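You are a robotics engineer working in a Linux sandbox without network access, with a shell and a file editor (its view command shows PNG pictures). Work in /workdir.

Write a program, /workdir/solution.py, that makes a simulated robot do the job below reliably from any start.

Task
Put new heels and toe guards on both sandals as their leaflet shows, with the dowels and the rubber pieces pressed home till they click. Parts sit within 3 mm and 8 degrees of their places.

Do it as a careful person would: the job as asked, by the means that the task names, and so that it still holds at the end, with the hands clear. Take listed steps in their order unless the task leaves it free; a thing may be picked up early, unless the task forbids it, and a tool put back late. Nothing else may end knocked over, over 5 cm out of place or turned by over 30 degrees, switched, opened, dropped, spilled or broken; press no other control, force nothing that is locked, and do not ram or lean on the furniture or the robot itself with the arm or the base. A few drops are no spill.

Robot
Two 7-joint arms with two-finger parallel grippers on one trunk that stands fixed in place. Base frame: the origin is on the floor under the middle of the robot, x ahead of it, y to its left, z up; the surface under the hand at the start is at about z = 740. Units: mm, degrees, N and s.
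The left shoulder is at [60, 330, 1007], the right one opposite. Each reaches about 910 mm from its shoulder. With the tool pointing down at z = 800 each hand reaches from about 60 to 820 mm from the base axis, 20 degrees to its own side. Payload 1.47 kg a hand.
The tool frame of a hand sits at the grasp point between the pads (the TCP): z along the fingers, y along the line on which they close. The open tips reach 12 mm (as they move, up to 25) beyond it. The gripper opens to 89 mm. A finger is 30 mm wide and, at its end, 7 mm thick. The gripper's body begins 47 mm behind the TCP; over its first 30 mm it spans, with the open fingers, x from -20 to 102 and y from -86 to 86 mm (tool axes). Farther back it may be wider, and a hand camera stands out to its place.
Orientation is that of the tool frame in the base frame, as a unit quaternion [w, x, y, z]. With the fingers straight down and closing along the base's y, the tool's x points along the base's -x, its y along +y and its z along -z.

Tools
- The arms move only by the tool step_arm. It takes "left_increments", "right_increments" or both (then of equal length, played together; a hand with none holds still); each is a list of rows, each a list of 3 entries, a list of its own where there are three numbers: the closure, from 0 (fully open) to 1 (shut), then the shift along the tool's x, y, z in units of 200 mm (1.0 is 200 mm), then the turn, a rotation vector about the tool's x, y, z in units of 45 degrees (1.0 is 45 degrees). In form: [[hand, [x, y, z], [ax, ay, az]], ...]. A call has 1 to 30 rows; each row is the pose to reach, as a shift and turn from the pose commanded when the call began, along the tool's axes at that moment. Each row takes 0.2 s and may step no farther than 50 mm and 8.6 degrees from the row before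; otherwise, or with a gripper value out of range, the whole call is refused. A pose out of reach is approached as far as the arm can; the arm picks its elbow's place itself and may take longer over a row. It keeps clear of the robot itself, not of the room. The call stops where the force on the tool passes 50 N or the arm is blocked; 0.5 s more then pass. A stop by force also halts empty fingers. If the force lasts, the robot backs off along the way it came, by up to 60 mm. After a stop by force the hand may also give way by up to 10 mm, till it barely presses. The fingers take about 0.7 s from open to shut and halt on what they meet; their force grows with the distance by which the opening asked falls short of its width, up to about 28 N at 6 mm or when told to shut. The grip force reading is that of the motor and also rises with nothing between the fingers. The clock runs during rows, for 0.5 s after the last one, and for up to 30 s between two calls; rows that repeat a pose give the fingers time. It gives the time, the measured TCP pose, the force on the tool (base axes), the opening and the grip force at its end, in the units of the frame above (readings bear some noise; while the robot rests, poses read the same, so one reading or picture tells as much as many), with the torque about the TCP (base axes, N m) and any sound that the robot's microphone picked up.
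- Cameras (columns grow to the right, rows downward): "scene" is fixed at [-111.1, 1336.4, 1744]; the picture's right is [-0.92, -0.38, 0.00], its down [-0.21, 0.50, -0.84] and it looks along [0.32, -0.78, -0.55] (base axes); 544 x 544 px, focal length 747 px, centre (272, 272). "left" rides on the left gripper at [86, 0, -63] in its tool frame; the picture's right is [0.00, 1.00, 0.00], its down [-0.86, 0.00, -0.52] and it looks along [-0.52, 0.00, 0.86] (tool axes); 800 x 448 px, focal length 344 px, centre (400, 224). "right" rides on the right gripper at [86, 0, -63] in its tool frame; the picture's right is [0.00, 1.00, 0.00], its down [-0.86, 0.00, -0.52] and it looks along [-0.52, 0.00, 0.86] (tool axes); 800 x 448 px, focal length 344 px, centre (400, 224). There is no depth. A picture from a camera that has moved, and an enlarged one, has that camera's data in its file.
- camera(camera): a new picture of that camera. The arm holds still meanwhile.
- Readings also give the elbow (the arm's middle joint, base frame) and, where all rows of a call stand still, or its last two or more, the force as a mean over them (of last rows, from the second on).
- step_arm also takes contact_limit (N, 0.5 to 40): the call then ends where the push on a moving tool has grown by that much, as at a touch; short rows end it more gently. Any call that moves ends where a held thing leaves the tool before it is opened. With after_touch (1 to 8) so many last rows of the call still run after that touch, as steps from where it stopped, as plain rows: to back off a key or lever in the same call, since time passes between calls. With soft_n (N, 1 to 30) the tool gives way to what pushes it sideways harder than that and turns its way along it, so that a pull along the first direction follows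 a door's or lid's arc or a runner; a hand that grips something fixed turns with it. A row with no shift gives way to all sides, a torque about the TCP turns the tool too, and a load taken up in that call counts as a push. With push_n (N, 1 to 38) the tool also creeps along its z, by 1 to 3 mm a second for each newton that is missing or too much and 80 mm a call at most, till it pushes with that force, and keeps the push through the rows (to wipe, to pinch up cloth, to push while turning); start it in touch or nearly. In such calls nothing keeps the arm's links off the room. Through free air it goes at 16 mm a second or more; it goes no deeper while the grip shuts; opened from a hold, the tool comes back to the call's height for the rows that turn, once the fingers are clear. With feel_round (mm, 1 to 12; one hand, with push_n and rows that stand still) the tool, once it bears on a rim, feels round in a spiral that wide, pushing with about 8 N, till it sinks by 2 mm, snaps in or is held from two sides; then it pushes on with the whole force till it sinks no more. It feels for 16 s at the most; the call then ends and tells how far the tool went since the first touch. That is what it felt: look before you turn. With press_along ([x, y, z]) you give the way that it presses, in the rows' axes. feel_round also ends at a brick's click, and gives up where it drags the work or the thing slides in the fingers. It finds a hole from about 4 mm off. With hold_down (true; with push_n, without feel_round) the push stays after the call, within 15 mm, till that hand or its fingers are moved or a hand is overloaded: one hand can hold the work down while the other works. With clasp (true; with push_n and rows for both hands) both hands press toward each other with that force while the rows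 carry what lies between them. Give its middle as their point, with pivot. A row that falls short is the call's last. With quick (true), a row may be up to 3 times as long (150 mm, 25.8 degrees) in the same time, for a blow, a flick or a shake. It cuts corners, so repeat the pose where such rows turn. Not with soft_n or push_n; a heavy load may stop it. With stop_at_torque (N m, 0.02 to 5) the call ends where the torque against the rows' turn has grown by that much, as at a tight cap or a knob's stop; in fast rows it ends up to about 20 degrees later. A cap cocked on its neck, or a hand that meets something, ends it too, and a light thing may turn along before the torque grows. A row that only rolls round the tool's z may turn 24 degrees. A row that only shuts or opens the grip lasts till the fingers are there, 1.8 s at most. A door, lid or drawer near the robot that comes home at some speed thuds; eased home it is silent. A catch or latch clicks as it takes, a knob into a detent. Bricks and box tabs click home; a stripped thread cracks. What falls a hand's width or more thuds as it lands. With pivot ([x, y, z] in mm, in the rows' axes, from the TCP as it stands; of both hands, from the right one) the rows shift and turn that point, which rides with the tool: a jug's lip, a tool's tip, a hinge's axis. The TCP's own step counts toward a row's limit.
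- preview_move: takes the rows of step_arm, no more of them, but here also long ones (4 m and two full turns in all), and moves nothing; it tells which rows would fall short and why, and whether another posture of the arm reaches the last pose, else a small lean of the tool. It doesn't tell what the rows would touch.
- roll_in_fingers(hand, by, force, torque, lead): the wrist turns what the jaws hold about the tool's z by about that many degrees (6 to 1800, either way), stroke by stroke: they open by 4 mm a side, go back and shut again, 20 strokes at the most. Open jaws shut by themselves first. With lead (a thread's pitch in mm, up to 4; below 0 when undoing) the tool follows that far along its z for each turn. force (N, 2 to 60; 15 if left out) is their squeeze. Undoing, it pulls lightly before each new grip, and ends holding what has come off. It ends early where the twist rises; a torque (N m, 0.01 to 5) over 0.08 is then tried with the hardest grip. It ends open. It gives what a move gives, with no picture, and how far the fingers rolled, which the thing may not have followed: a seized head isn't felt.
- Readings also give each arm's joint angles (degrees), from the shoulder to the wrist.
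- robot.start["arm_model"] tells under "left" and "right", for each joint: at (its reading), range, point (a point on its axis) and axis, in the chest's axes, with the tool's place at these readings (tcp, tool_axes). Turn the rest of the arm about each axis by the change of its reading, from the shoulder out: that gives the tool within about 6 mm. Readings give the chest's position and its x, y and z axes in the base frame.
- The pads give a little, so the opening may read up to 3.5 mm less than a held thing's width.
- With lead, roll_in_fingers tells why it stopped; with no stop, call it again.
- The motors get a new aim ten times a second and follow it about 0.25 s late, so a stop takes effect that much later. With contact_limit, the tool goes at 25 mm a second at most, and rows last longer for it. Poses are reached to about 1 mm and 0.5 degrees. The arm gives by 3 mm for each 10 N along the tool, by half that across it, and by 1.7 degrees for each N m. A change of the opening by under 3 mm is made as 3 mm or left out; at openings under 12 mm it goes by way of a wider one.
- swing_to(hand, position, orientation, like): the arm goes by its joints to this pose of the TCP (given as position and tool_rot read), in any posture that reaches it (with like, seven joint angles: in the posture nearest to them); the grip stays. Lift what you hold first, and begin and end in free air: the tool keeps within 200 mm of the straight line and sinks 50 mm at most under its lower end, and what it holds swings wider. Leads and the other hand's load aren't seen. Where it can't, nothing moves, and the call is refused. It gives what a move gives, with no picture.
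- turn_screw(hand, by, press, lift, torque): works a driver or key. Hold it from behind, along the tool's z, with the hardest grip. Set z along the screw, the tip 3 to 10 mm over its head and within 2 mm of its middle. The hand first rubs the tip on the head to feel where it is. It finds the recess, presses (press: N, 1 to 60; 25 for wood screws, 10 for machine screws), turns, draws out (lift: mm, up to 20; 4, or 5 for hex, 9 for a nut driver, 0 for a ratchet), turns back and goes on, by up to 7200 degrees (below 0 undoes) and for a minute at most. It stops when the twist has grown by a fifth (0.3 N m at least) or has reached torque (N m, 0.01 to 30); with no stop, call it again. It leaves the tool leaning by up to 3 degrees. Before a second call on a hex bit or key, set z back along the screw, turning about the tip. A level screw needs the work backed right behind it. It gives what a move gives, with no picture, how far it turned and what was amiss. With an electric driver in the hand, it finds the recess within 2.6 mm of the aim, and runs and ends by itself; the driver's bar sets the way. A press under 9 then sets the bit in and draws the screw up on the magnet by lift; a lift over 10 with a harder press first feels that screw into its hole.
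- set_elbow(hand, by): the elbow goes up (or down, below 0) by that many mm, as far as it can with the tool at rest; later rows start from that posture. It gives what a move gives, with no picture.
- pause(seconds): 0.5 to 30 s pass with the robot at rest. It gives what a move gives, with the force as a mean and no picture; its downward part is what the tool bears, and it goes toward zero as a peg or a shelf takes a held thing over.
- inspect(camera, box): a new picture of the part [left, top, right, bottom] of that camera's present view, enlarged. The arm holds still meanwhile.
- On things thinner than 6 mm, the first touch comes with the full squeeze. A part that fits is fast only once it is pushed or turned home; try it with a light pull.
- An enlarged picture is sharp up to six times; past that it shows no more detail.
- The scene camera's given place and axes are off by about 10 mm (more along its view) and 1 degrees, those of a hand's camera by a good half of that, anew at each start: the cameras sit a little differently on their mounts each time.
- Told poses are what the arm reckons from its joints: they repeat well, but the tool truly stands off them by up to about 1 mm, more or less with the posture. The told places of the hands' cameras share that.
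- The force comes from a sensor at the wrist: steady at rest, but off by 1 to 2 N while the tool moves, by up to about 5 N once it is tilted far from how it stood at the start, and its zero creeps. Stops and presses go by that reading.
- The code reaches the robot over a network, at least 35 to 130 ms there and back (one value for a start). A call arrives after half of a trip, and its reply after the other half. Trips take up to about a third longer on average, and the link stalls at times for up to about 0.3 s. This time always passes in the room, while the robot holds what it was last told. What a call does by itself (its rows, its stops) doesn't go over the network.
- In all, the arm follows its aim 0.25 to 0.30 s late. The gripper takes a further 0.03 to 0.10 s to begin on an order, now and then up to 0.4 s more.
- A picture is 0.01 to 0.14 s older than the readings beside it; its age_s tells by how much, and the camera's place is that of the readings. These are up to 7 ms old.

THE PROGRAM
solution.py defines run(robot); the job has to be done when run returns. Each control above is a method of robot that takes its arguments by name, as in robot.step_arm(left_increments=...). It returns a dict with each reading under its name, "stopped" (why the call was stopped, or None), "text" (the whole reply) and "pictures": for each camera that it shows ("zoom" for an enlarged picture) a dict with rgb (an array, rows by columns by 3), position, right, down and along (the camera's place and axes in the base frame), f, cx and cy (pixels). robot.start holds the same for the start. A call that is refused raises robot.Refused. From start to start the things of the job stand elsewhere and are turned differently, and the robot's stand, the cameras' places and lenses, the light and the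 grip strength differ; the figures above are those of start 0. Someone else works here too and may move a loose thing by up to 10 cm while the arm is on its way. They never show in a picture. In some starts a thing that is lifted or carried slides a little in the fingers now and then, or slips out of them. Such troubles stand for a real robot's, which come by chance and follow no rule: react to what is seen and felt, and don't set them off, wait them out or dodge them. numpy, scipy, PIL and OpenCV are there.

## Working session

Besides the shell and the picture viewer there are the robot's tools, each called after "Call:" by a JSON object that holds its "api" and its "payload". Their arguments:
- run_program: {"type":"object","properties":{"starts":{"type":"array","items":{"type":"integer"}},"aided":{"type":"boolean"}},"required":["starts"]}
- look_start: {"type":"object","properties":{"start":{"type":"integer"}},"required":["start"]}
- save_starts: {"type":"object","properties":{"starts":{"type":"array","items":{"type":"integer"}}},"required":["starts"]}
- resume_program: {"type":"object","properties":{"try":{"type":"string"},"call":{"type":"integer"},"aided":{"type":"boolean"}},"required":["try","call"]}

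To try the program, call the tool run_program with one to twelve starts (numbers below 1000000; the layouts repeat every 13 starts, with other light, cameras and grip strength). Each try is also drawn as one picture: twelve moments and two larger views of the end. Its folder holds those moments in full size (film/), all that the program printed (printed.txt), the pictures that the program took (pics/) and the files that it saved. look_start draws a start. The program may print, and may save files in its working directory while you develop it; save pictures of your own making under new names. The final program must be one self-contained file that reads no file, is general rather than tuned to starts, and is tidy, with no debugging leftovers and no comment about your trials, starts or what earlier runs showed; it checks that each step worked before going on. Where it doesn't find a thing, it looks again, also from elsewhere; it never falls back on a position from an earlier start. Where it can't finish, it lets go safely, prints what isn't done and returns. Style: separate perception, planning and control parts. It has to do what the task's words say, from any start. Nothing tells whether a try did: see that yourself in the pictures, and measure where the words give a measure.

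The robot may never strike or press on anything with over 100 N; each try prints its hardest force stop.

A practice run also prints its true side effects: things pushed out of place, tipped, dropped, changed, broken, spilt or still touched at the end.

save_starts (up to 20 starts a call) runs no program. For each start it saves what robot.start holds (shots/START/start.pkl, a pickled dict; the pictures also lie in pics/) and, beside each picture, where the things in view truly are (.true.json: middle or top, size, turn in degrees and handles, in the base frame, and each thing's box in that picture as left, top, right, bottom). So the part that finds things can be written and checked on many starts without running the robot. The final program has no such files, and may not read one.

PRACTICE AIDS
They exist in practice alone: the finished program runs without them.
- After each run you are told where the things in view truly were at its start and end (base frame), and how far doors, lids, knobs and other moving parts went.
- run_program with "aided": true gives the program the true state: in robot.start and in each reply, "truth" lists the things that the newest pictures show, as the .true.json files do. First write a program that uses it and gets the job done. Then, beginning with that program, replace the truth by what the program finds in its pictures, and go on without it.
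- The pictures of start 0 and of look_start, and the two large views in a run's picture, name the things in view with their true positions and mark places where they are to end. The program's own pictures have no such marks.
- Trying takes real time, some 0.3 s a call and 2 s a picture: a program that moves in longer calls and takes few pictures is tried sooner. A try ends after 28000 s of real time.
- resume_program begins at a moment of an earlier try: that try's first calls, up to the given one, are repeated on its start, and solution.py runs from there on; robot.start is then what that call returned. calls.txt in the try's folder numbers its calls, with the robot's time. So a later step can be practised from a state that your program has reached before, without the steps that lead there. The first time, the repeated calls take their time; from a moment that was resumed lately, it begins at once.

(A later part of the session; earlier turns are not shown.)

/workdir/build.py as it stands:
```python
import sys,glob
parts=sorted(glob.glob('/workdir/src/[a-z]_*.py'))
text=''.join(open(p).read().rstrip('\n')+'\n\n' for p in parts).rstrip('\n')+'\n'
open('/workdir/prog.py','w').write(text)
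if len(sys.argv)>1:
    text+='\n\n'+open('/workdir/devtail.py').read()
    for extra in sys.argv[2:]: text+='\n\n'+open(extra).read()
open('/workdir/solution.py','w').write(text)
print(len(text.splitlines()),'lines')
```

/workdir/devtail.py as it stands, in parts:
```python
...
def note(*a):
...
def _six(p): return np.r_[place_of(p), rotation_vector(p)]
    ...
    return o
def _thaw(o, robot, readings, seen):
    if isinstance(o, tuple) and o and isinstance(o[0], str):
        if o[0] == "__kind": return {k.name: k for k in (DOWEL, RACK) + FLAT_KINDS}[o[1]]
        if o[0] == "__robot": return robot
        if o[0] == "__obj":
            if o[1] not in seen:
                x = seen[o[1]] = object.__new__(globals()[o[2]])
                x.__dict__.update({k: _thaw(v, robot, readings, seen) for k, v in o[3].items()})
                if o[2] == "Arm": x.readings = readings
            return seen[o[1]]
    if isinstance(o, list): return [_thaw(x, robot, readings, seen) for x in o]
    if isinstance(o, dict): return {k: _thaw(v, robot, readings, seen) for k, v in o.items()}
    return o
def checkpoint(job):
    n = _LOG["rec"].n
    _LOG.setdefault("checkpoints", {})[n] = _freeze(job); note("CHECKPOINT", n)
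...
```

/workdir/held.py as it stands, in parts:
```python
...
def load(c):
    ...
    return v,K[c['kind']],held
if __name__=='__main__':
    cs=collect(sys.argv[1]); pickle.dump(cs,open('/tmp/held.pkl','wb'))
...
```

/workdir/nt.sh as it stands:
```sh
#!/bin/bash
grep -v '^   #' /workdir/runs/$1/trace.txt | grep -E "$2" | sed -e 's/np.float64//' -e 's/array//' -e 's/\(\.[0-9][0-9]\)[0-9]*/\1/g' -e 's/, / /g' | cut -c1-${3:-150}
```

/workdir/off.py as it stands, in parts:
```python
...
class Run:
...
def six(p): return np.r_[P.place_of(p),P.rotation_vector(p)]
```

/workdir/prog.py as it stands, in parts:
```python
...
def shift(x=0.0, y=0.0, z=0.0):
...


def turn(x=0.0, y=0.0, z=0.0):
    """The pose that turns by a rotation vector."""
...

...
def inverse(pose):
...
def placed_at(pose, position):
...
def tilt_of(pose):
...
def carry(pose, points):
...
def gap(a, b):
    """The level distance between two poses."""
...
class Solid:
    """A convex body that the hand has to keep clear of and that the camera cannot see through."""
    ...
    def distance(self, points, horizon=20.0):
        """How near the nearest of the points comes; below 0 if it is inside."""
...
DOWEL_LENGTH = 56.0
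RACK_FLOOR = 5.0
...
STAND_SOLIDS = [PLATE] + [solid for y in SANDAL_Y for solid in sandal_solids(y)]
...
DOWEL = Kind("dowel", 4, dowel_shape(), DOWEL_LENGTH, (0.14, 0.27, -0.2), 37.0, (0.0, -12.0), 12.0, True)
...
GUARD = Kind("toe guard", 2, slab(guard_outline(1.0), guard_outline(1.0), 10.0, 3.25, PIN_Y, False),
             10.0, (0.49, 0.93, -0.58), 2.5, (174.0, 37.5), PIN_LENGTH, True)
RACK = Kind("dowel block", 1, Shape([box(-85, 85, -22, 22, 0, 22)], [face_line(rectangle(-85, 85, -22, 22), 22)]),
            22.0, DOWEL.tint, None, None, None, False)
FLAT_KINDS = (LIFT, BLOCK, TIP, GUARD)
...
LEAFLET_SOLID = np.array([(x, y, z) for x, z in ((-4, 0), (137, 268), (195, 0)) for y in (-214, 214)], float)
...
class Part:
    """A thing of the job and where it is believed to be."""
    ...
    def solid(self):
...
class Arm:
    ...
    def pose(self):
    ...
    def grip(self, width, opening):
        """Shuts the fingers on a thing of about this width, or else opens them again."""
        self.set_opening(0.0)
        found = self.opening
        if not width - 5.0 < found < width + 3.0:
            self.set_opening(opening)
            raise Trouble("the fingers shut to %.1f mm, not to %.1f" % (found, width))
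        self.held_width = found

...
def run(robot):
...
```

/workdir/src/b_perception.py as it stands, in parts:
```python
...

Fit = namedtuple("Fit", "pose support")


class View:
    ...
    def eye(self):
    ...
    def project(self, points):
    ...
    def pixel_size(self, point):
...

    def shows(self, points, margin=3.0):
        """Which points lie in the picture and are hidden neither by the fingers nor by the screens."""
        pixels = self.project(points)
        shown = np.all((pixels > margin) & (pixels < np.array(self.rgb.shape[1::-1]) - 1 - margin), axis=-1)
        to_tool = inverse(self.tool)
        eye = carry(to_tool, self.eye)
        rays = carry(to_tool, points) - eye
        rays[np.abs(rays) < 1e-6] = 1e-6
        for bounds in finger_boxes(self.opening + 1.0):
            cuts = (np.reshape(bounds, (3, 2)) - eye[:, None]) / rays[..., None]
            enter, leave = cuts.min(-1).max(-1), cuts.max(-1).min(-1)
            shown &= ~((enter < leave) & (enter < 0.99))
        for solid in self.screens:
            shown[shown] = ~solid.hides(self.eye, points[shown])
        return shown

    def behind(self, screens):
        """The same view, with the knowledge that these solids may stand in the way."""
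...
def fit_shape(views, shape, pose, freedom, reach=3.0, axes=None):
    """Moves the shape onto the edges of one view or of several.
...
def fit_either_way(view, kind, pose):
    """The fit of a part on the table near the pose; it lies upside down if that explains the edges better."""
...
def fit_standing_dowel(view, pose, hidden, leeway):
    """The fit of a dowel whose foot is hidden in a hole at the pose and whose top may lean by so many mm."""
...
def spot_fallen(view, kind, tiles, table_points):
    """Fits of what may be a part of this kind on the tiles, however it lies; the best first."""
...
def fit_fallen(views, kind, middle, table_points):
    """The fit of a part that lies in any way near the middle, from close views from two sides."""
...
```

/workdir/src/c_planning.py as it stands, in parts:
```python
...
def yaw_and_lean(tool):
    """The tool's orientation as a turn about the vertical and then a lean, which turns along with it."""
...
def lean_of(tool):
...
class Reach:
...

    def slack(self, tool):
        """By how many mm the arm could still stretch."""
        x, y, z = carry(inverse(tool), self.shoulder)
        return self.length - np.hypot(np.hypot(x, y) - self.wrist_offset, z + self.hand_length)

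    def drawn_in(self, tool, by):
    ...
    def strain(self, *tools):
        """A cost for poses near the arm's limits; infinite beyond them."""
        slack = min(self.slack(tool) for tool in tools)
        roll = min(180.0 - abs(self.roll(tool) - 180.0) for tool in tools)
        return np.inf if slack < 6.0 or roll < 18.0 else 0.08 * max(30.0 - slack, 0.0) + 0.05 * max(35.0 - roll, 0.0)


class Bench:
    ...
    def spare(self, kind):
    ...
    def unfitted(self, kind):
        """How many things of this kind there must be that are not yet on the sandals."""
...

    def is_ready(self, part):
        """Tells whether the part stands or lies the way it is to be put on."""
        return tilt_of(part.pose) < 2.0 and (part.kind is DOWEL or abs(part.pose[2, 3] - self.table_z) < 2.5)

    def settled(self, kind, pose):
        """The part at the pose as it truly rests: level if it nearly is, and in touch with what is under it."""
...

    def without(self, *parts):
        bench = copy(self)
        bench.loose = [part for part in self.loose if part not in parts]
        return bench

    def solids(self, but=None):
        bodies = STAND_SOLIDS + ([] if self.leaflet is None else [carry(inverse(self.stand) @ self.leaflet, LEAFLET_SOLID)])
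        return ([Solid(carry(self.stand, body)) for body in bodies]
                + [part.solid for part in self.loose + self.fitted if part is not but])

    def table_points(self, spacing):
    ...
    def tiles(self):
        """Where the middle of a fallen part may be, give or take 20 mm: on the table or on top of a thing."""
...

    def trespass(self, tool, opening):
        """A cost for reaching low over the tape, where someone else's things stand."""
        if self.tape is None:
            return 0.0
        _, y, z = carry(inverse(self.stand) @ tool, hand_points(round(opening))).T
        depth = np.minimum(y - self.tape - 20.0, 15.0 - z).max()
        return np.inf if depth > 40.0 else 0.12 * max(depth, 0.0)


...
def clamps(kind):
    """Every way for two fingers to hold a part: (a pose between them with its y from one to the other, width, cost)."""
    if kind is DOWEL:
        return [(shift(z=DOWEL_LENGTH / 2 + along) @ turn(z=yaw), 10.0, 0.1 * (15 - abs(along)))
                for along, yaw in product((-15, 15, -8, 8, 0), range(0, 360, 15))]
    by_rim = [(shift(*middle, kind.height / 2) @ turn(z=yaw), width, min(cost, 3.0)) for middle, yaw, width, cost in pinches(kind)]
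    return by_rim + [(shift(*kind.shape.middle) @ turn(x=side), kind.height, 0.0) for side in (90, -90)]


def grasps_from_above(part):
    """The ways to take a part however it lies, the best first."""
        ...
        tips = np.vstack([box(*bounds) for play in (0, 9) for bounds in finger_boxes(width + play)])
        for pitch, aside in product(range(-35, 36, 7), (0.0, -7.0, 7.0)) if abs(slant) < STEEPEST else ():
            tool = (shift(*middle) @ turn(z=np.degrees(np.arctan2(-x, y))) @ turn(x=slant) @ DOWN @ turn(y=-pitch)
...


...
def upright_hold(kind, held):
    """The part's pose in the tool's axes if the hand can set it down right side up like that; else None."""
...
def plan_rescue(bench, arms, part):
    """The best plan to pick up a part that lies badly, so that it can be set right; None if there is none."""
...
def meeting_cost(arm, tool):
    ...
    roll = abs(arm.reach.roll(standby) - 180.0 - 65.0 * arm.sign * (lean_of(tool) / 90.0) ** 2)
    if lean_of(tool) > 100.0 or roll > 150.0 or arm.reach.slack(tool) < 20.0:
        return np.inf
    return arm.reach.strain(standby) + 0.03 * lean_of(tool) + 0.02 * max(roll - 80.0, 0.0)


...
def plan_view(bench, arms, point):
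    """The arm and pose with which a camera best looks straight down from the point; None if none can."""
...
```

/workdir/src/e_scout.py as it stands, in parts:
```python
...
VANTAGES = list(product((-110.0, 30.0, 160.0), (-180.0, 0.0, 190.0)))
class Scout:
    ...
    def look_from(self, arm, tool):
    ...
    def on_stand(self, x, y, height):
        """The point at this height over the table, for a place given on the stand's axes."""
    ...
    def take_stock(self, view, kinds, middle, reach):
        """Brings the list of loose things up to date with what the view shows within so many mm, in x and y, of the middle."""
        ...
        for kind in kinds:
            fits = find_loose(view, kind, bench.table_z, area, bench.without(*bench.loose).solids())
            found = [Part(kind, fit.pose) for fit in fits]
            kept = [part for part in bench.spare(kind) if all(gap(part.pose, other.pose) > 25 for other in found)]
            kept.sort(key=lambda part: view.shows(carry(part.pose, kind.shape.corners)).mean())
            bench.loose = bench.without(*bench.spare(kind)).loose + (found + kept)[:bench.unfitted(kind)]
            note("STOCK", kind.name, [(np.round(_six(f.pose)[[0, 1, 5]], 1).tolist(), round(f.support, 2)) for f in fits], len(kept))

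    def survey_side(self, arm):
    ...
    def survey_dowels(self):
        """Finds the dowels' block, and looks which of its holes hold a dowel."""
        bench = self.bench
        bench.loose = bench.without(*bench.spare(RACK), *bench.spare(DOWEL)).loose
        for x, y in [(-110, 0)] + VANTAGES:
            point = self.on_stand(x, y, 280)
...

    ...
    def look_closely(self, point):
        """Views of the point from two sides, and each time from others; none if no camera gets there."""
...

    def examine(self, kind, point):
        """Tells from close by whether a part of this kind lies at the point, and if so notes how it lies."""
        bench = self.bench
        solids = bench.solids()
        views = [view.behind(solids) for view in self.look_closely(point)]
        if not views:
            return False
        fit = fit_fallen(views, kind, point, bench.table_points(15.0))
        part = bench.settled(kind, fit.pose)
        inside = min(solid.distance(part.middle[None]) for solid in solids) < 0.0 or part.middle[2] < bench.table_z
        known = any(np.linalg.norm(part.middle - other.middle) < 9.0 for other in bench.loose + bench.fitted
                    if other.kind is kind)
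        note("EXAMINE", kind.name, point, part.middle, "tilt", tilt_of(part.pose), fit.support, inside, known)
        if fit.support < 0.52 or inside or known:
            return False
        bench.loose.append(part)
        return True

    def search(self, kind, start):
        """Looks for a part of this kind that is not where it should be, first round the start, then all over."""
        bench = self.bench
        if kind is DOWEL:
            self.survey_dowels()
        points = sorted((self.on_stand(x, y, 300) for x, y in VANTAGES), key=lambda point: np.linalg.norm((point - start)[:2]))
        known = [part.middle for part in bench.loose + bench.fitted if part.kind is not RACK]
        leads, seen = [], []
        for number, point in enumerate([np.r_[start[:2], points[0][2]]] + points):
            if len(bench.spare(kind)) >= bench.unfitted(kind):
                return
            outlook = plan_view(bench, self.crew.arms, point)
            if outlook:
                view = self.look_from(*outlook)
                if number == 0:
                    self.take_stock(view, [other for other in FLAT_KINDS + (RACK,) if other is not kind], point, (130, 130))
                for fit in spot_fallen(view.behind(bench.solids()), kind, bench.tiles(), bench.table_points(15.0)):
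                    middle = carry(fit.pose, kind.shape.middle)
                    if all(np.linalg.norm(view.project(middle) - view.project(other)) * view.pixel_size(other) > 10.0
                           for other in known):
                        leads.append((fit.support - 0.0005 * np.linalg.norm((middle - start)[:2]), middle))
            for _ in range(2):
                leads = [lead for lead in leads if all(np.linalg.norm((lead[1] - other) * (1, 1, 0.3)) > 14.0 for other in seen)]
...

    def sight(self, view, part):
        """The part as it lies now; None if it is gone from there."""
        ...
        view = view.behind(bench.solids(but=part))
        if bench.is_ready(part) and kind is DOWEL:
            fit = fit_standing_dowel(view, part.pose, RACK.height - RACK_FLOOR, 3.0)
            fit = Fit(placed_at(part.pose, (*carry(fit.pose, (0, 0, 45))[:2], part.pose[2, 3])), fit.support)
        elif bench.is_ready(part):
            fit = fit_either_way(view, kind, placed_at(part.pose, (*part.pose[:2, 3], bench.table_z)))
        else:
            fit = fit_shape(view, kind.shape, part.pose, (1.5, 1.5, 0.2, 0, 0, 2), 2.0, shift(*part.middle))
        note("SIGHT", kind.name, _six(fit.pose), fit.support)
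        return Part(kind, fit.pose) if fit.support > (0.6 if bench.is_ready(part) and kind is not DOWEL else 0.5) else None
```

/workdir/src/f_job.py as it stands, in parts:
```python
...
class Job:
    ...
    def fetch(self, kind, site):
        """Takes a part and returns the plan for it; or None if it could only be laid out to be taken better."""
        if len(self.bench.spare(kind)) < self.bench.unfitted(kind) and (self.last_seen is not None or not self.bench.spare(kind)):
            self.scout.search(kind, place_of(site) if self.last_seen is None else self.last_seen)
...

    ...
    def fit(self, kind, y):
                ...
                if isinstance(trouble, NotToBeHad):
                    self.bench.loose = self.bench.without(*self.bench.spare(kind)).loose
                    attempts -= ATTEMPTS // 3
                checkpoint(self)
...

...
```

```bash
cd /workdir && cp -r src old/src_025 && python3 - <<'E'
import re
def sub(path,a,b):
    s=open(path).read(); assert s.count(a)==1,(path,a,s.count(a)); open(path,'w').write(s.replace(a,b))
c='src/c_planning.py'; e='src/e_scout.py'
sub(c,'''    def slack(self, tool):
        """By how many mm the arm could still stretch."""
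        x, y, z = carry(inverse(tool), self.shoulder)
        return self.length - np.hypot(np.hypot(x, y) - self.wrist_offset, z + self.hand_length)
''','''    def span(self, tool):
        """The distance from the shoulder to the wrist."""
        x, y, z = carry(inverse(tool), self.shoulder)
        return np.hypot(np.hypot(x, y) - self.wrist_offset, z + self.hand_length)

    def slack(self, tool):
        """By how many mm the arm could still stretch."""
        return self.length - self.span(tool)
''')
sub(c,'''        return np.inf if slack < 6.0 or roll < 18.0 else 0.08 * max(30.0 - slack, 0.0) + 0.05 * max(35.0 - roll, 0.0)
''','''        span = min(self.span(tool) for tool in tools)
        if slack < 6.0 or roll < 18.0 or span < 175.0:
            return np.inf
        return 0.08 * max(30.0 - slack, 0.0) + 0.05 * max(35.0 - roll, 0.0) + 0.02 * max(215.0 - span, 0.0)
''')
sub(c,'''    if lean_of(tool) > 100.0 or roll > 150.0 or arm.reach.slack(tool) < 20.0:
''','''    if lean_of(tool) > 100.0 or roll > 150.0 or arm.reach.slack(tool) < 20.0 or arm.reach.span(tool) < 220.0:
''')
sub(c,'''        return [(shift(z=DOWEL_LENGTH / 2 + along) @ turn(z=yaw), 10.0, 0.1 * (15 - abs(along)))
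                for along, yaw in product((-15, 15, -8, 8, 0), range(0, 360, 15))]''',
'''        return [(shift(z=DOWEL_LENGTH / 2 + along) @ turn(z=yaw), 10.0, 0.1 * abs(15 - abs(along)))
                for along, yaw in product((-15, 15, -8, 8, -23, 23, 0), range(0, 360, 15))]''')
sub(c,'''    def trespass(self, tool, opening):
''','''    def is_beyond_tape(self, point):
        return self.tape is not None and carry(inverse(self.stand), point)[1] > self.tape

    def trespass(self, tool, opening):
''')
sub(e,'''            found = [Part(kind, fit.pose) for fit in fits]
            kept = [part for part in bench.spare(kind) if all(gap(part.pose, other.pose) > 25 for other in found)]
            kept.sort(key=lambda part: view.shows(carry(part.pose, kind.shape.corners)).mean())
            bench.loose = bench.without(*bench.spare(kind)).loose + (found + kept)[:bench.unfitted(kind)]
            note("STOCK", kind.name, [(np.round(_six(f.pose)[[0, 1, 5]], 1).tolist(), round(f.support, 2)) for f in fits], len(kept))
''','''            beliefs = [(fit.support, Part(kind, fit.pose)) for fit in fits]
            for part in bench.spare(kind):
                if all(gap(part.pose, fit.pose) > 25 for fit in fits):
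                    missed = np.all(np.abs(part.middle - middle)[:2] < reach) and view.shows(part.middle[None])[0]
                    beliefs.append((0.75 if missed else 0.85, part))
            beliefs.sort(key=lambda belief: -belief[0])
            bench.forget(kind)
            bench.loose += [part for _, part in beliefs[:bench.unfitted(kind)]]
            note("STOCK", kind.name, [(np.round(_six(f.pose)[[0, 1, 5]], 1).tolist(), round(f.support, 2)) for f in fits], len(beliefs))
''')
sub(e,'''        bench.loose = bench.without(*bench.spare(RACK), *bench.spare(DOWEL)).loose
''','''        bench.forget(RACK, DOWEL)
''')
sub('src/f_job.py','''                    self.bench.loose = self.bench.without(*self.bench.spare(kind)).loose
''','''                    self.bench.forget(kind)
''')
sub(c,'''    def without(self, *parts):
        bench = copy(self)
        bench.loose = [part for part in self.loose if part not in parts]
        return bench

    def solids(self, but=None):
        bodies = STAND_SOLIDS + ([] if self.leaflet is None else [carry(inverse(self.stand) @ self.leaflet, LEAFLET_SOLID)])
        return ([Solid(carry(self.stand, body)) for body in bodies]
                + [part.solid for part in self.loose + self.fitted if part is not but])
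''','''    def forget(self, *kinds):
        """Strikes the loose things of these kinds off the list."""
        self.loose = [part for part in self.loose if all(part.kind is not kind for kind in kinds)]

    def fixed_solids(self):
        bodies = [carry(self.stand, body) for body in STAND_SOLIDS]
        bodies += [] if self.leaflet is None else [carry(self.leaflet, LEAFLET_SOLID)]
        return [Solid(body) for body in bodies] + [part.solid for part in self.fitted]

    def solids(self, but=None):
        return self.fixed_solids() + [part.solid for part in self.loose if part is not but]
''')
sub(e,"bench.without(*bench.loose).solids())","bench.fixed_solids())")
s=open(e).read()
a=s.index('    def examine(self'); b=s.index('    def sight(self')
s=s[:a]+'''    def examine(self, kind, point):
        """The fit, from close by, of a part of this kind that may lie at the point and is not on the list yet."""
        bench = self.bench
        solids = bench.solids()
        views = [view.behind(solids) for view in self.look_closely(point)]
        if not views:
            return NO_FIT
        fit = fit_fallen(views, kind, point, bench.table_points(15.0))
        part = bench.settled(kind, fit.pose)
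        sunk = carry(part.pose, kind.shape.corners)[:, 2].min() < bench.table_z - 3.0
        inside = min(solid.distance(part.middle[None]) for solid in solids) < 0.0
        known = any(np.linalg.norm(part.middle - other.middle) < 9.0 for other in bench.loose + bench.fitted
                    if other.kind is kind)
        note("EXAMINE", kind.name, point, part.middle, "tilt", tilt_of(part.pose), fit.support, inside or sunk, known)
        if sunk or inside or known:
            return NO_FIT
        return Fit(part.pose, fit.support - 0.1 * bench.is_beyond_tape(part.middle))

    def leads(self, kind, start):
        """Yields the places where a part of this kind may lie, looking first round the start, then all over."""
        bench = self.bench
        points = [self.on_stand(x, y, 300) for x, y in VANTAGES]
        points.sort(key=lambda point: np.linalg.norm((point - start)[:2]))
        known = [part.middle for part in bench.loose + bench.fitted if part.kind is not RACK]
        leads = []
        followed = []
        for number, point in enumerate([np.r_[start[:2], points[0][2]]] + points):
            outlook = plan_view(bench, self.crew.arms, point)
            if outlook:
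                view = self.look_from(*outlook)
                if number == 0:
                    others = [other for other in FLAT_KINDS + (RACK,) if other is not kind]
                    self.take_stock(view, others, point, (130, 130))
                for fit in spot_fallen(view.behind(bench.solids()), kind, bench.tiles(), bench.table_points(15.0)):
                    middle = carry(fit.pose, kind.shape.middle)
                    doubt = 0.0005 * np.linalg.norm((middle - start)[:2]) + 0.1 * bench.is_beyond_tape(middle)
                    if all(view.seeming_gap(middle, other) > 10.0 for other in known):
                        leads.append((fit.support - doubt, middle))
            for _ in range(2):
                leads = [lead for lead in leads
                         if all(np.linalg.norm((lead[1] - other) * (1, 1, 0.3)) > 14.0 for other in followed)]
                promise, middle = max(leads, key=lambda lead: lead[0], default=(0.0, None))
                note("LEAD", number, promise, middle)
                if promise > max(0.55 - 0.05 * number, 0.3):
                    followed.append(middle)
                    yield middle

    def search(self, kind, start):
        """Looks for a part of this kind that is not where it should be, and adds the best find to the list."""
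        bench = self.bench
        if kind is DOWEL:
            self.survey_dowels()
        best = NO_FIT
        for point in self.leads(kind, start) if bench.misses(kind) else ():
            best = max(best, self.examine(kind, point), key=lambda fit: fit.support)
            if best.support > 0.62:
                break
        if best.support > 0.52:
            bench.loose.append(Part(kind, best.pose))

'''+s[b:]
s=s.replace('''        return Part(kind, fit.pose) if fit.support > (0.6 if bench.is_ready(part) and kind is not DOWEL else 0.5) else None''',
'''        return Part(kind, fit.pose) if fit.support > needed else None''')
s=s.replace('''        if bench.is_ready(part) and kind is DOWEL:
            fit = fit_standing_dowel(view, part.pose, RACK.height - RACK_FLOOR, 3.0)
            fit = Fit(placed_at(part.pose, (*carry(fit.pose, (0, 0, 45))[:2], part.pose[2, 3])), fit.support)
        elif bench.is_ready(part):
            fit = fit_either_way(view, kind, placed_at(part.pose, (*part.pose[:2, 3], bench.table_z)))
        else:
            fit = fit_shape(view, kind.shape, part.pose, (1.5, 1.5, 0.2, 0, 0, 2), 2.0, shift(*part.middle))
''','''        if bench.is_ready(part) and kind is DOWEL:
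            fit, needed = fit_standing_dowel(view, part.pose, RACK.height - RACK_FLOOR, 3.0), 0.5
            fit = Fit(placed_at(part.pose, (*carry(fit.pose, (0, 0, 45))[:2], part.pose[2, 3])), fit.support)
        elif bench.is_ready(part):
            fit, needed = fit_either_way(view, kind, placed_at(part.pose, (*part.pose[:2, 3], bench.table_z))), 0.6
        else:
            fit, needed = fit_shape(view, kind.shape, part.pose, (1.5, 1.5, 0.2, 0, 0, 2), 2.0, shift(*part.middle)), 0.4
''')
open(e,'w').write(s)
b='src/b_perception.py'
sub(b,'''Fit = namedtuple("Fit", "pose support")
''','''Fit = namedtuple("Fit", "pose support")
NO_FIT = Fit(np.eye(4), 0.0)
''')
sub(b,'''    def shows(self, points, margin=3.0):''','''    def seeming_gap(self, point, other):
        """How many mm apart the two points seem to lie, at the distance of the other."""
        return np.linalg.norm(self.project(point) - self.project(other)) * self.pixel_size(other)

    def shows(self, points, margin=3.0):''')
sub(c,'''    def is_ready(self, part):''','''    def misses(self, kind):
        return len(self.spare(kind)) < self.unfitted(kind)

    def is_ready(self, part):''')
sub('src/f_job.py','''        if len(self.bench.spare(kind)) < self.bench.unfitted(kind) and (self.last_seen is not None or not self.bench.spare(kind)):''',
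'''        if self.bench.misses(kind) and (self.last_seen is not None or not self.bench.spare(kind)):''')
E
grep -n "without" src/*.py; python3 build.py dev ex/forced2.py; cat t27.py | head -40; cat fallen.py | head -30
```

```text
src/c_planning.py:196:    """Where two fingers hold a flat part without turning it: (the middle between them, yaw, width, cost)."""
src/c_planning.py:260:    """The direction, as near to upward as can be, from which the fingers come without brushing the part."""
src/c_planning.py:270:    """A plan, still without a target, for each arm that can take the part with this grasp."""
src/d_control.py:99:        """Goes by its joints to a pose high in free air; without joints to go by, in its plainest posture."""
src/f_job.py:65:        """Looks how the part sits in the fingers, and gives that as a plan without a target."""
2329 lines
"""rescue plans for the fitted poses of the drop runs"""
from fallen import *
from prog import *
import time,types
P.note=lambda *a:None
st=pickle.load(open('/workdir/shots/0/start.pkl','rb'))
rob=types.SimpleNamespace(start=st); crew=Crew(rob)
out=pickle.load(open('/tmp/close%s.pkl'%sys.argv[1],'rb')); D={}
for n,name,s,m,ids,pose,bad,c in out:
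    d=D.get(n) or Drop(n); D[n]=d; b=copy(d.bench); kind=KINDS[name]
    if bad: continue
    b.fitted=[] if kind is DOWEL else [Part(DOWEL,b.site(DOWEL,y)) for y in HOLE_PLACES[:,1]]
    part=b.settled(kind,pose)
    if b.is_ready(part): continue
    t0=time.time(); plan=plan_rescue(b,crew.arms,part); t1=time.time()
    txt='%s %s at %s tilt %.0f: '%(n[9:],name[-5:],np.round(part.middle-place_of(b.stand)+(0,0,75)).astype(int),tilt_of(part.pose))
    if plan:
        tool=part.pose@inverse(plan.held); txt+='%s lean %.0f w %.0f cost %.1f'%(plan.arm.side[0],lean_of(tool),plan.width,plan.cost)
        if upright_hold(kind,plan.held) is None:
            h=plan_handover(crew.arms,plan,kind); txt+=' HO %.0f/%.0f %.0f/%.0f w %.0f c %.1f'%(heading(h.giving),lean_of(h.giving),heading(h.taking),lean_of(h.taking),h.plan.width,h.plan.cost)
    print(txt,'%.0fs'%(t1-t0),flush=True)
"""data of the drop runs"""
from off import *
import types
KINDS={k.name:k for k in (P.DOWEL,)+P.FLAT_KINDS}
class Drop:
    def __init__(s,name):
        s.r=r=Run(name); cps=sorted(r.log['checkpoints']); s.cp=cps
        vs=r.log['views']
        s.over=[i for i,v in enumerate(vs) if cps[0]<v['picture']['n']<=cps[1]]
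        s.close=[i for i,v in enumerate(vs) if v['picture']['n']>cps[1]]
        seen={}
        for i in s.over+s.close:
            for t in vs[i]['truth']:
                if t['name'] in KINDS or t['name']=='dowel block': seen[t['name'],tuple(t['centre'])]=t
        s.parts=[t for t in seen.values() if t['name'] in KINDS and t['centre'][2]>700]
        s.rack=[t for t in seen.values() if t['name']=='dowel block']
        fz=r.log['checkpoints'][cps[0]]
        b=fz[3]['bench'][3]
        s.bench=P.Bench(b['stand']); s.bench.leaflet=b['leaflet']; s.bench.tape=b['tape']
        s.bench.loose=[P.Part(P.RACK,p[3]['pose']) for p in b['loose'] if p[3]['kind'][1]=='dowel block']
        s.stands={a[3]['side']:a[3]['stand'] for a in fz[3]['arms']}
    def near(s,t):
        c=np.array(t['centre']); return [i for i in s.close if np.hypot(*(np.array(s.r.log['views'][i]['tcp'])[:2]-c[:2]))<6]
RUNS=sorted(d.split('/')[-1] for d in glob.glob('/workdir/runs/021_*'))
if 0:
    ims=[];labs=[]
    for n in RUNS:
        d=Drop(n)
        for t in d.parts:
            c=np.array(t['centre']); rel=c-d.bench.stand[:3,3]+(0,0,75)
```

```bash
cd /workdir && python3 vw.py 025_start6 | tr '|' '\n' | grep -n examine | tail -8 | cut -c1-60; cat > t34.py <<'E'
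from off import *
from prog import *
import types
P.note=lambda *a:None
def thaw(run,n=None):
    st=pickle.load(open('/workdir/shots/%d/start.pkl'%(int(run.split('start')[1])%13),'rb'))
    r=Run(run); g=dict(vars(P)); src=open('devtail.py').read()
    exec(src[src.index('def _thaw'):src.index('def checkpoint')],g)
    cps=r.log['checkpoints']; 
    return r,{k:g['_thaw'](cps[k],types.SimpleNamespace(start=st),dict(st),{}) for k in cps if n is None or k==n}
if __name__=='__main__':
    r,js=thaw(sys.argv[1])
    for k,j in js.items():
        b=j.bench
        bad=[p for p in b.loose if p.kind is not RACK and not b.is_ready(p)]
        if bad: print(k,[(p.kind.name,six(inverse(b.stand)@p.pose).round().tolist()) for p in bad])
E
python3 t34.py 025_start6; python3 t34.py 025_start2
```

```text
88 [('dowel', [-188.0, -48.0, -70.0, 25.0, 87.0, -25.0])]
113 [('dowel', [-188.0, -48.0, -70.0, 25.0, 87.0, -25.0])]
```

```bash
cd /workdir && python3 - <<'E'
from t34 import *
r,js=thaw('025_start6')
for k in sorted(js)[-6:]:
    b=js[k].bench; print(k,[(p.kind.name,six(inverse(b.stand)@p.pose).round().tolist()) for p in b.loose])
print([(i,v['picture']['n']) for i,v in enumerate(r.log['views']) if 'look_closely' in v['caller']][-8:])
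E
./nt.sh 025_start6 "CHECKP|EXAMINE|TROUBLE|PLAN" | tail -14
```

```text
413 [('toe guard', [-92.0, -177.0, -75.0, 0.0, 0.0, -65.0]), ('toe guard', [-28.0, -154.0, -75.0, 0.0, 0.0, -1.0]), ('dowel block', [-84.0, 23.0, -75.0, 0.0, 0.0, 102.0])]
449 [('toe guard', [-27.0, -154.0, -75.0, 0.0, 0.0, -1.0]), ('toe guard', [-92.0, -177.0, -75.0, 0.0, 0.0, -65.0]), ('dowel block', [-84.0, 23.0, -75.0, 0.0, 0.0, 102.0])]
456 [('toe guard', [-92.0, -177.0, -75.0, 0.0, 0.0, -65.0]), ('dowel block', [-84.0, 23.0, -75.0, 0.0, 0.0, 102.0])]
495 [('dowel block', [-84.0, 23.0, -75.0, 0.0, 0.0, 102.0])]
504 [('dowel block', [-84.0, 23.0, -75.0, 0.0, 0.0, 102.0])]
519 [('dowel block', [-84.0, 23.0, -75.0, 0.0, 0.0, 102.0])]
[(74, 421), (75, 423), (81, 465), (82, 467), (87, 502), (88, 504), (93, 517), (94, 519)]
PLAN toe guard right [358.55 -264.29 745.06] ((88.73) ([0. 0. 0.])) 32.6 0.0 False
TROUBLE Slipped('it left the fingers')
CHECKPOINT 456
EXAMINE toe guard [421.91 -178.65 836.35] [421.38 -178.91 836.39] tilt 34.62 0.8 False False
PLAN toe guard right [290.21 -292.23 745.06] ((-154.53) ([0. 0. 0.])) 32.6 0.0 False
CHECKPOINT 495
TROUBLE NotToBeHad('no toe guard is to be seen where a hand can take it')
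CHECKPOINT 495
EXAMINE toe guard [419.58 -178.24 834.39] [421.2 -178.81 836.37] tilt 34.42 0.88 False False
TROUBLE NotToBeHad('no toe guard is to be seen where a hand can take it')
CHECKPOINT 504
EXAMINE toe guard [424.99 -181.0 829.69] [421.51 -178.81 836.5] tilt 34.46 0.85 False False
TROUBLE NotToBeHad('no toe guard is to be seen where a hand can take it')
CHECKPOINT 519
```

```bash
cd /workdir && python3 vw.py 025_start6 87,88,93,94 0
```

```text
(no output)
```

View /tmp/o.png

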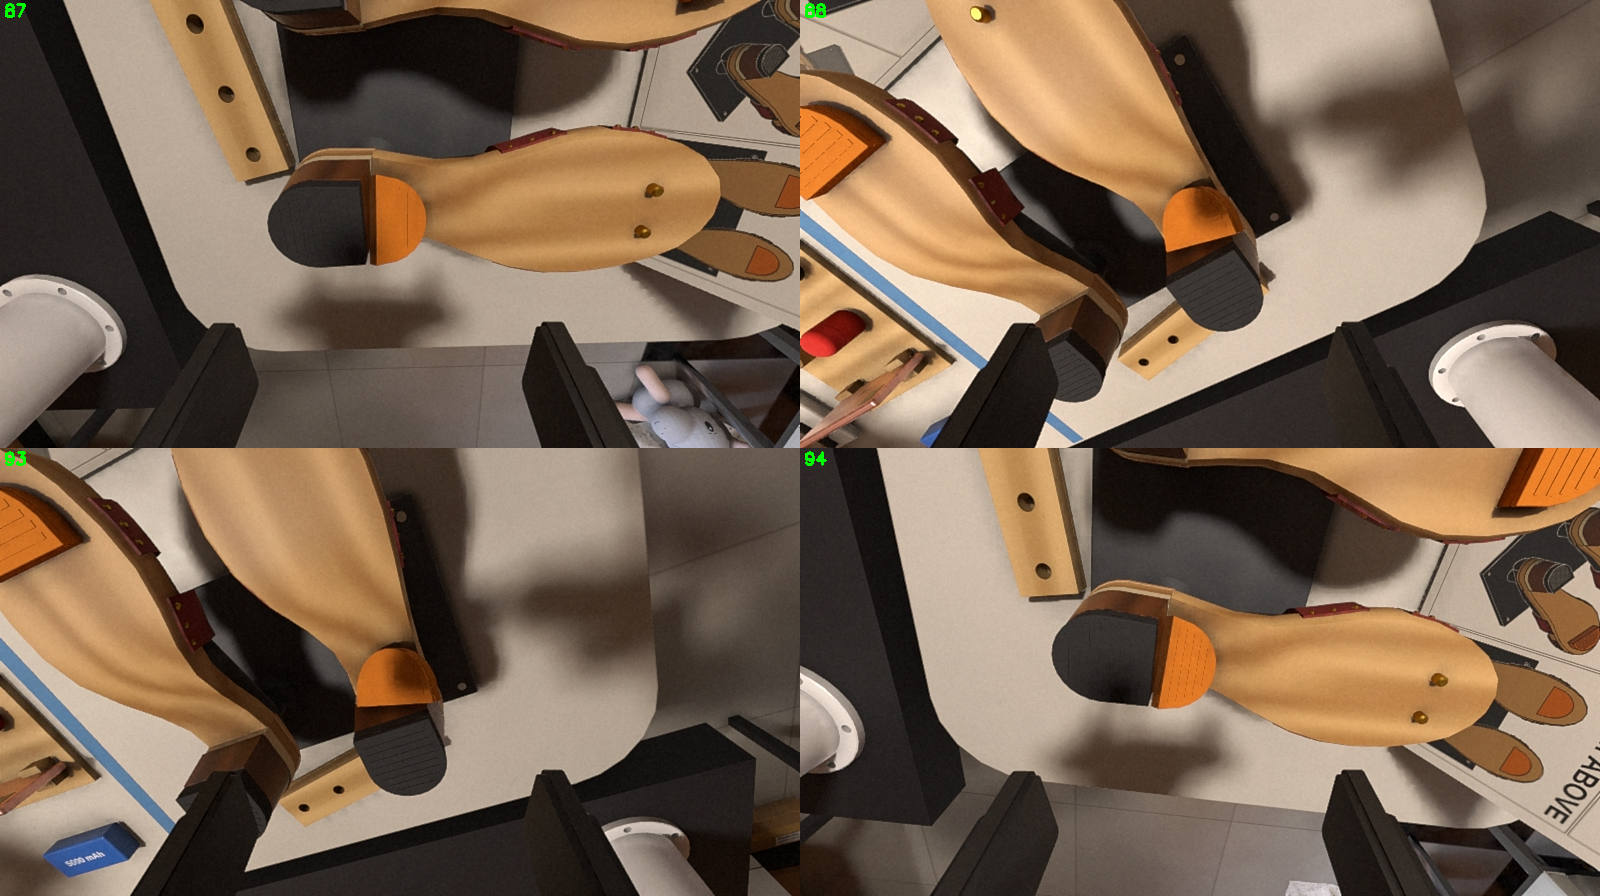

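```bash
cd /workdir && sed -i 's/for pitch, aside in product(range(-35, 36, 7), (0.0, -7.0, 7.0)) if/for pitch, aside in product(range(-35, 36, 7), (0.0, -7.0, 7.0, -14.0, 14.0)) if/; s/for along, yaw in product((-15, 15, -8, 8, -23, 23, 0)/for along, yaw in product((-15, 15, -8, 8, 0)/; s/0.1 \* abs(15 - abs(along)))/0.1 * (15 - abs(along)))/' src/c_planning.py && python3 build.py dev ex/forced2.py && python3 - <<'E'
from t34 import *
import time
def show(b,arms,part):
    t=time.time(); plan=plan_rescue(b,arms,part)
    if plan:
        tool=part.pose@inverse(plan.held); print(plan.arm.side,yaw_and_lean(tool),plan.width,plan.opening,plan.cost,six(plan.held),upright_hold(part.kind,plan.held) is not None)
    else: print(None)
    print(time.time()-t)
r,js=thaw('025_start2',113); j=js[113]; b=j.bench
show(b,j.crew.arms,[p for p in b.loose if p.kind is DOWEL and not b.is_ready(p)][0])
r,js=thaw('025_start6',504); j=js[504]; b=j.bench
vs=[r.view(i).behind(b.solids()) for i in (87,88)]
f=fit_fallen(vs,GUARD,np.array([421,-179,836.]),b.table_points(15.)); part=b.settled(GUARD,f.pose); b.loose.append(part)
show(b,j.crew.arms,part)
E
```

```text
2329 lines
right (np.float64(-32.344430045406334), array([-0., -0.,  0.])) 10.0 26.0 3.949378805163997 [ -1.    0.   20.7  -0.  -90.   -0. ] False
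0.9783055782318115Traceback (most recent call last):
  File "<stdin>", line 14, in <module>
  File "<stdin>", line 4, in show
  File "/workdir/prog.py", line 1254, in plan_rescue
    for grasp in grasps_from_above(part):
                 ~~~~~~~~~~~~~~~~~^^^^^^
  File "/workdir/prog.py", line 1176, in grasps_from_above
    for depth in np.arange(deepest, max(4.3 - bite, deepest - 20.0), -2.0):
                 ~~~~~~~~~^^^^^^^^^^^^^^^^^^^^^^^^^^^^^^^^^^^^^^^^^^^^^^^^
ValueError: Maximum allowed size exceeded
```

```bash
cd /workdir && sed -i 's/for depth in np.arange(deepest, max(4.3 - bite, deepest - 20.0), -2.0):/for depth in np.arange(deepest, np.clip(4.3 - bite, deepest - 20.0, deepest), -2.0):/' src/c_planning.py && python3 build.py dev ex/forced2.py && cat >> t34.py <<'E'
def show(b,arms,part):
    import time
    t=time.time(); plan=plan_rescue(b,arms,part)
    if plan:
        tool=part.pose@inverse(plan.held); print(plan.arm.side,yaw_and_lean(tool),plan.width,plan.opening,plan.cost,six(plan.held),upright_hold(part.kind,plan.held) is not None,end=' ')
    else: print(None,end=' ')
    print('%.0fs'%(time.time()-t))
E
python3 - <<'E'
from t34 import *
r,js=thaw('025_start6',504); j=js[504]; b=j.bench
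vs=[r.view(i).behind(b.solids()) for i in (87,88)]
f=fit_fallen(vs,GUARD,np.array([421,-179,836.]),b.table_points(15.)); part=b.settled(GUARD,f.pose); b.loose.append(part)
show(b,j.crew.arms,part)
E
ls /tmp/close*.pkl; python3 t27.py 0 2>&1 | grep -v "cost" | head -20
```

```text
2329 lines
left (np.float64(8.787618467189235), array([-19.41,  -6.73,   0.  ])) 51.72379701511739 67.72379701511738 9.879947089758133 [  13.64   -1.58   26.77   12.56 -143.51   -4.08] True 6s
/tmp/close0.pkl
/tmp/close6.pkl
0  lift at [-8 -4 12] tilt 0:  2s
1 guard at [219  43   5] tilt 180:  2s
```

```bash
cd /workdir && cat > build.py <<'E'
import sys,glob,re
parts=sorted(glob.glob('/workdir/src/[a-z]_*.py'))
text=''.join(open(p).read().rstrip('\n')+'\n\n' for p in parts).rstrip('\n')+'\n'
open('/workdir/prog.py','w').write(text)
if len(sys.argv)>1:
    text+='\n\n'+open('/workdir/devtail.py').read()
    for extra in sys.argv[2:]: text+='\n\n'+open(extra).read()
else:
    text=''.join(l for l in text.splitlines(True) if not re.match(r'\s*(note|checkpoint)\(',l))
    assert '_six' not in text and 'note(' not in text
    compile(text,'solution.py','exec')
open('/workdir/solution.py','w').write(text)
print(len(text.splitlines()),'lines')
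E
sed -i 's/if not width - 5.0 < found < width + 3.0:/if not 0.94 * width - 4.2 < found < width + 3.0:/' src/d_control.py
python3 build.py; awk 'length>120{print FILENAME":"FNR": "$0}' src/*.py | grep -v "note(" | sed 's/^src\///; s/: */:/' | cut -c1-190; python3 -m pyflakes solution.py; python3 -m pycodestyle --version
```

```text
2187 lines
a_geometry.py:178:         heights = -(points[:, :2] @ self.normals[:, :2].T + self.offsets) / np.where(np.abs(slants) < 1e-6, 1e-6, slants)
b_perception.py:222:         fit_shape(view, BLIND_HOLES[kind.name], pose, (0.7, 0.7, 0, 0, 0, 0), reach=1.0).support < 0.7 for view in facing)
b_perception.py:299:     points = carry(stand, np.dstack([*np.meshgrid(np.arange(-150.0, 200.0, 10.0), ys), np.full((len(ys), 35), -SEAT_HEIGHT)]))
b_perception.py:443:         here, there = [250.0 * (p[:, 0] + 1j * p[:, 1]) / p[:, 2] for p in (carry(pose, points), carry(pose, points + 0.1 * directions))]
b_perception.py:532:     matches = sorted((match for tile in tiles for match in scan_tile(view, kind, colour, tile, 2)), key=lambda match: -match[0])
b_perception.py:551:             pose = poses[int(np.argmax(sum(match_poses(other, kind.shape, poses) for other in views if other is not view)))]
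c_planning.py:140:             pose = shift(*place_of(pose)) @ turn(z=np.degrees(np.arctan2(pose[1, 2], pose[0, 2]))) @ turn(y=tilt_of(pose))
c_planning.py:162:         return carry(self.stand, [(x, y, -SEAT_HEIGHT) for x in np.arange(-200, 321, spacing) for y in np.arange(-280, 401, spacing)])
c_planning.py:231:     by_rim = [(shift(*middle, kind.height / 2) @ turn(z=yaw), width, min(cost, 3.0)) for middle, yaw, width, cost in pinches(kind)]
c_planning.py:250:             bite = finger_reach(width) - max(points[np.abs(points[:, 0]) < 13.0, 2].min(initial=np.inf) for points in touched)
c_planning.py:302:     return min((plan._replace(target=target, cost=plan.cost + placing_cost(bench, plan, target, solids)) for target in targets),
c_planning.py:350:     spots.sort(key=lambda spot: gap(spot, plan.arm.aim) + 0.3 * abs(plan.arm.reach.roll(spot @ lie @ inverse(plan.held)) - 180.0))
c_planning.py:355:                     and (held is None or wanted < 10.0 or plan_transfer(bench, arms, Part(kind, spot), site, ROUGH - 1.0))):
c_planning.py:375:     return np.vstack([hand_points(round(width))] + [hand_points(round(opening)) - (0, 0, back) for back in (0, 12, 30, PARTING)])
c_planning.py:391:             cost = grasp.cost + crowding(room - 2.0) + 0.3 * (meeting_cost(giver, giving) + meeting_cost(taker, giving @ taking))
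c_planning.py:393:                 best, limit = Handover(giving, giving @ taking, Plan(taker, grasp.held, grasp.width, opening, None, cost)), cost
c_planning.py:456:                 options.append((cost + 8.0 * np.any([solid.hides(eye, rim) for solid in solids], axis=0).mean(), eye, tool))
c_planning.py:459:             turning = abs(arm.reach.roll(tool) - arm.reach.roll(arm.aim)) + abs(arm.reach.roll(other) - arm.reach.roll(tool))
d_control.py:58:         return [shift(*(place_of(start) + t * way)) @ turn(z=yaw0 + t * roll) @ turn(*(lean0 + t * (lean1 - lean0))) @ DOWN
d_control.py:101:             joints = [-self.sign * self.reach.bearing(goal), 0, 0, 110, 0, 75, self.sign * (self.reach.roll(goal) - 180)]
d_control.py:257:         if not taker.move(handover.taking, step=5.0, touch=4.0) and not poses_agree(taker.pose, handover.taking, 2.5, 3.0):
e_scout.py:25:             stand = find_stand(View(self.robot.start["pictures"][arm.side], place_of(arm.pose), arm.opening, MOUNT), TABLE_Z)
e_scout.py:45:             for yaw, pitch, aside in ((0, 15, 0), (0, -15, 40), (90, -10, -50), (180, 10, -30), (180, -25, 40), (270, -10, 50)):
e_scout.py:71:         """Brings the list of loose things up to date with what the view shows within so many mm, in x and y, of the middle."""
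e_scout.py:97:             outlook = (self.crew.left, looking_down(point, 0)) if x < 0 and y == 0 else plan_view(bench, self.crew.arms, point)
e_scout.py:104:             bench.loose += [Part(DOWEL, rack.pose @ shift(x, 0, RACK_FLOOR)) for x, fit in zip(RACK_SLOTS, fits) if fit.support > 0.5]
e_scout.py:193:             fit, needed = fit_shape(view, kind.shape, part.pose, (1.5, 1.5, 0.2, 0, 0, 2), 2.0, shift(*part.middle)), 0.4
f_job.py:217:         fit = max((fit_on_site(view, kind, site) for view in views), key=lambda fit: fit.support, default=Fit(site, 0.0))
f_job.py:312:         for step in (lambda: self.bench and self.clear_hands(self.bench.stand), *[partial(self.crew.park, arm) for arm in self.crew.arms]):
f_job.py:330:             beneath = [other for other, at in left_over[:left_over.index((kind, y))] if at * y > 0 and other is not kind]
python3.13: No module named pyflakes
python3.13: No module named pycodestyle
```

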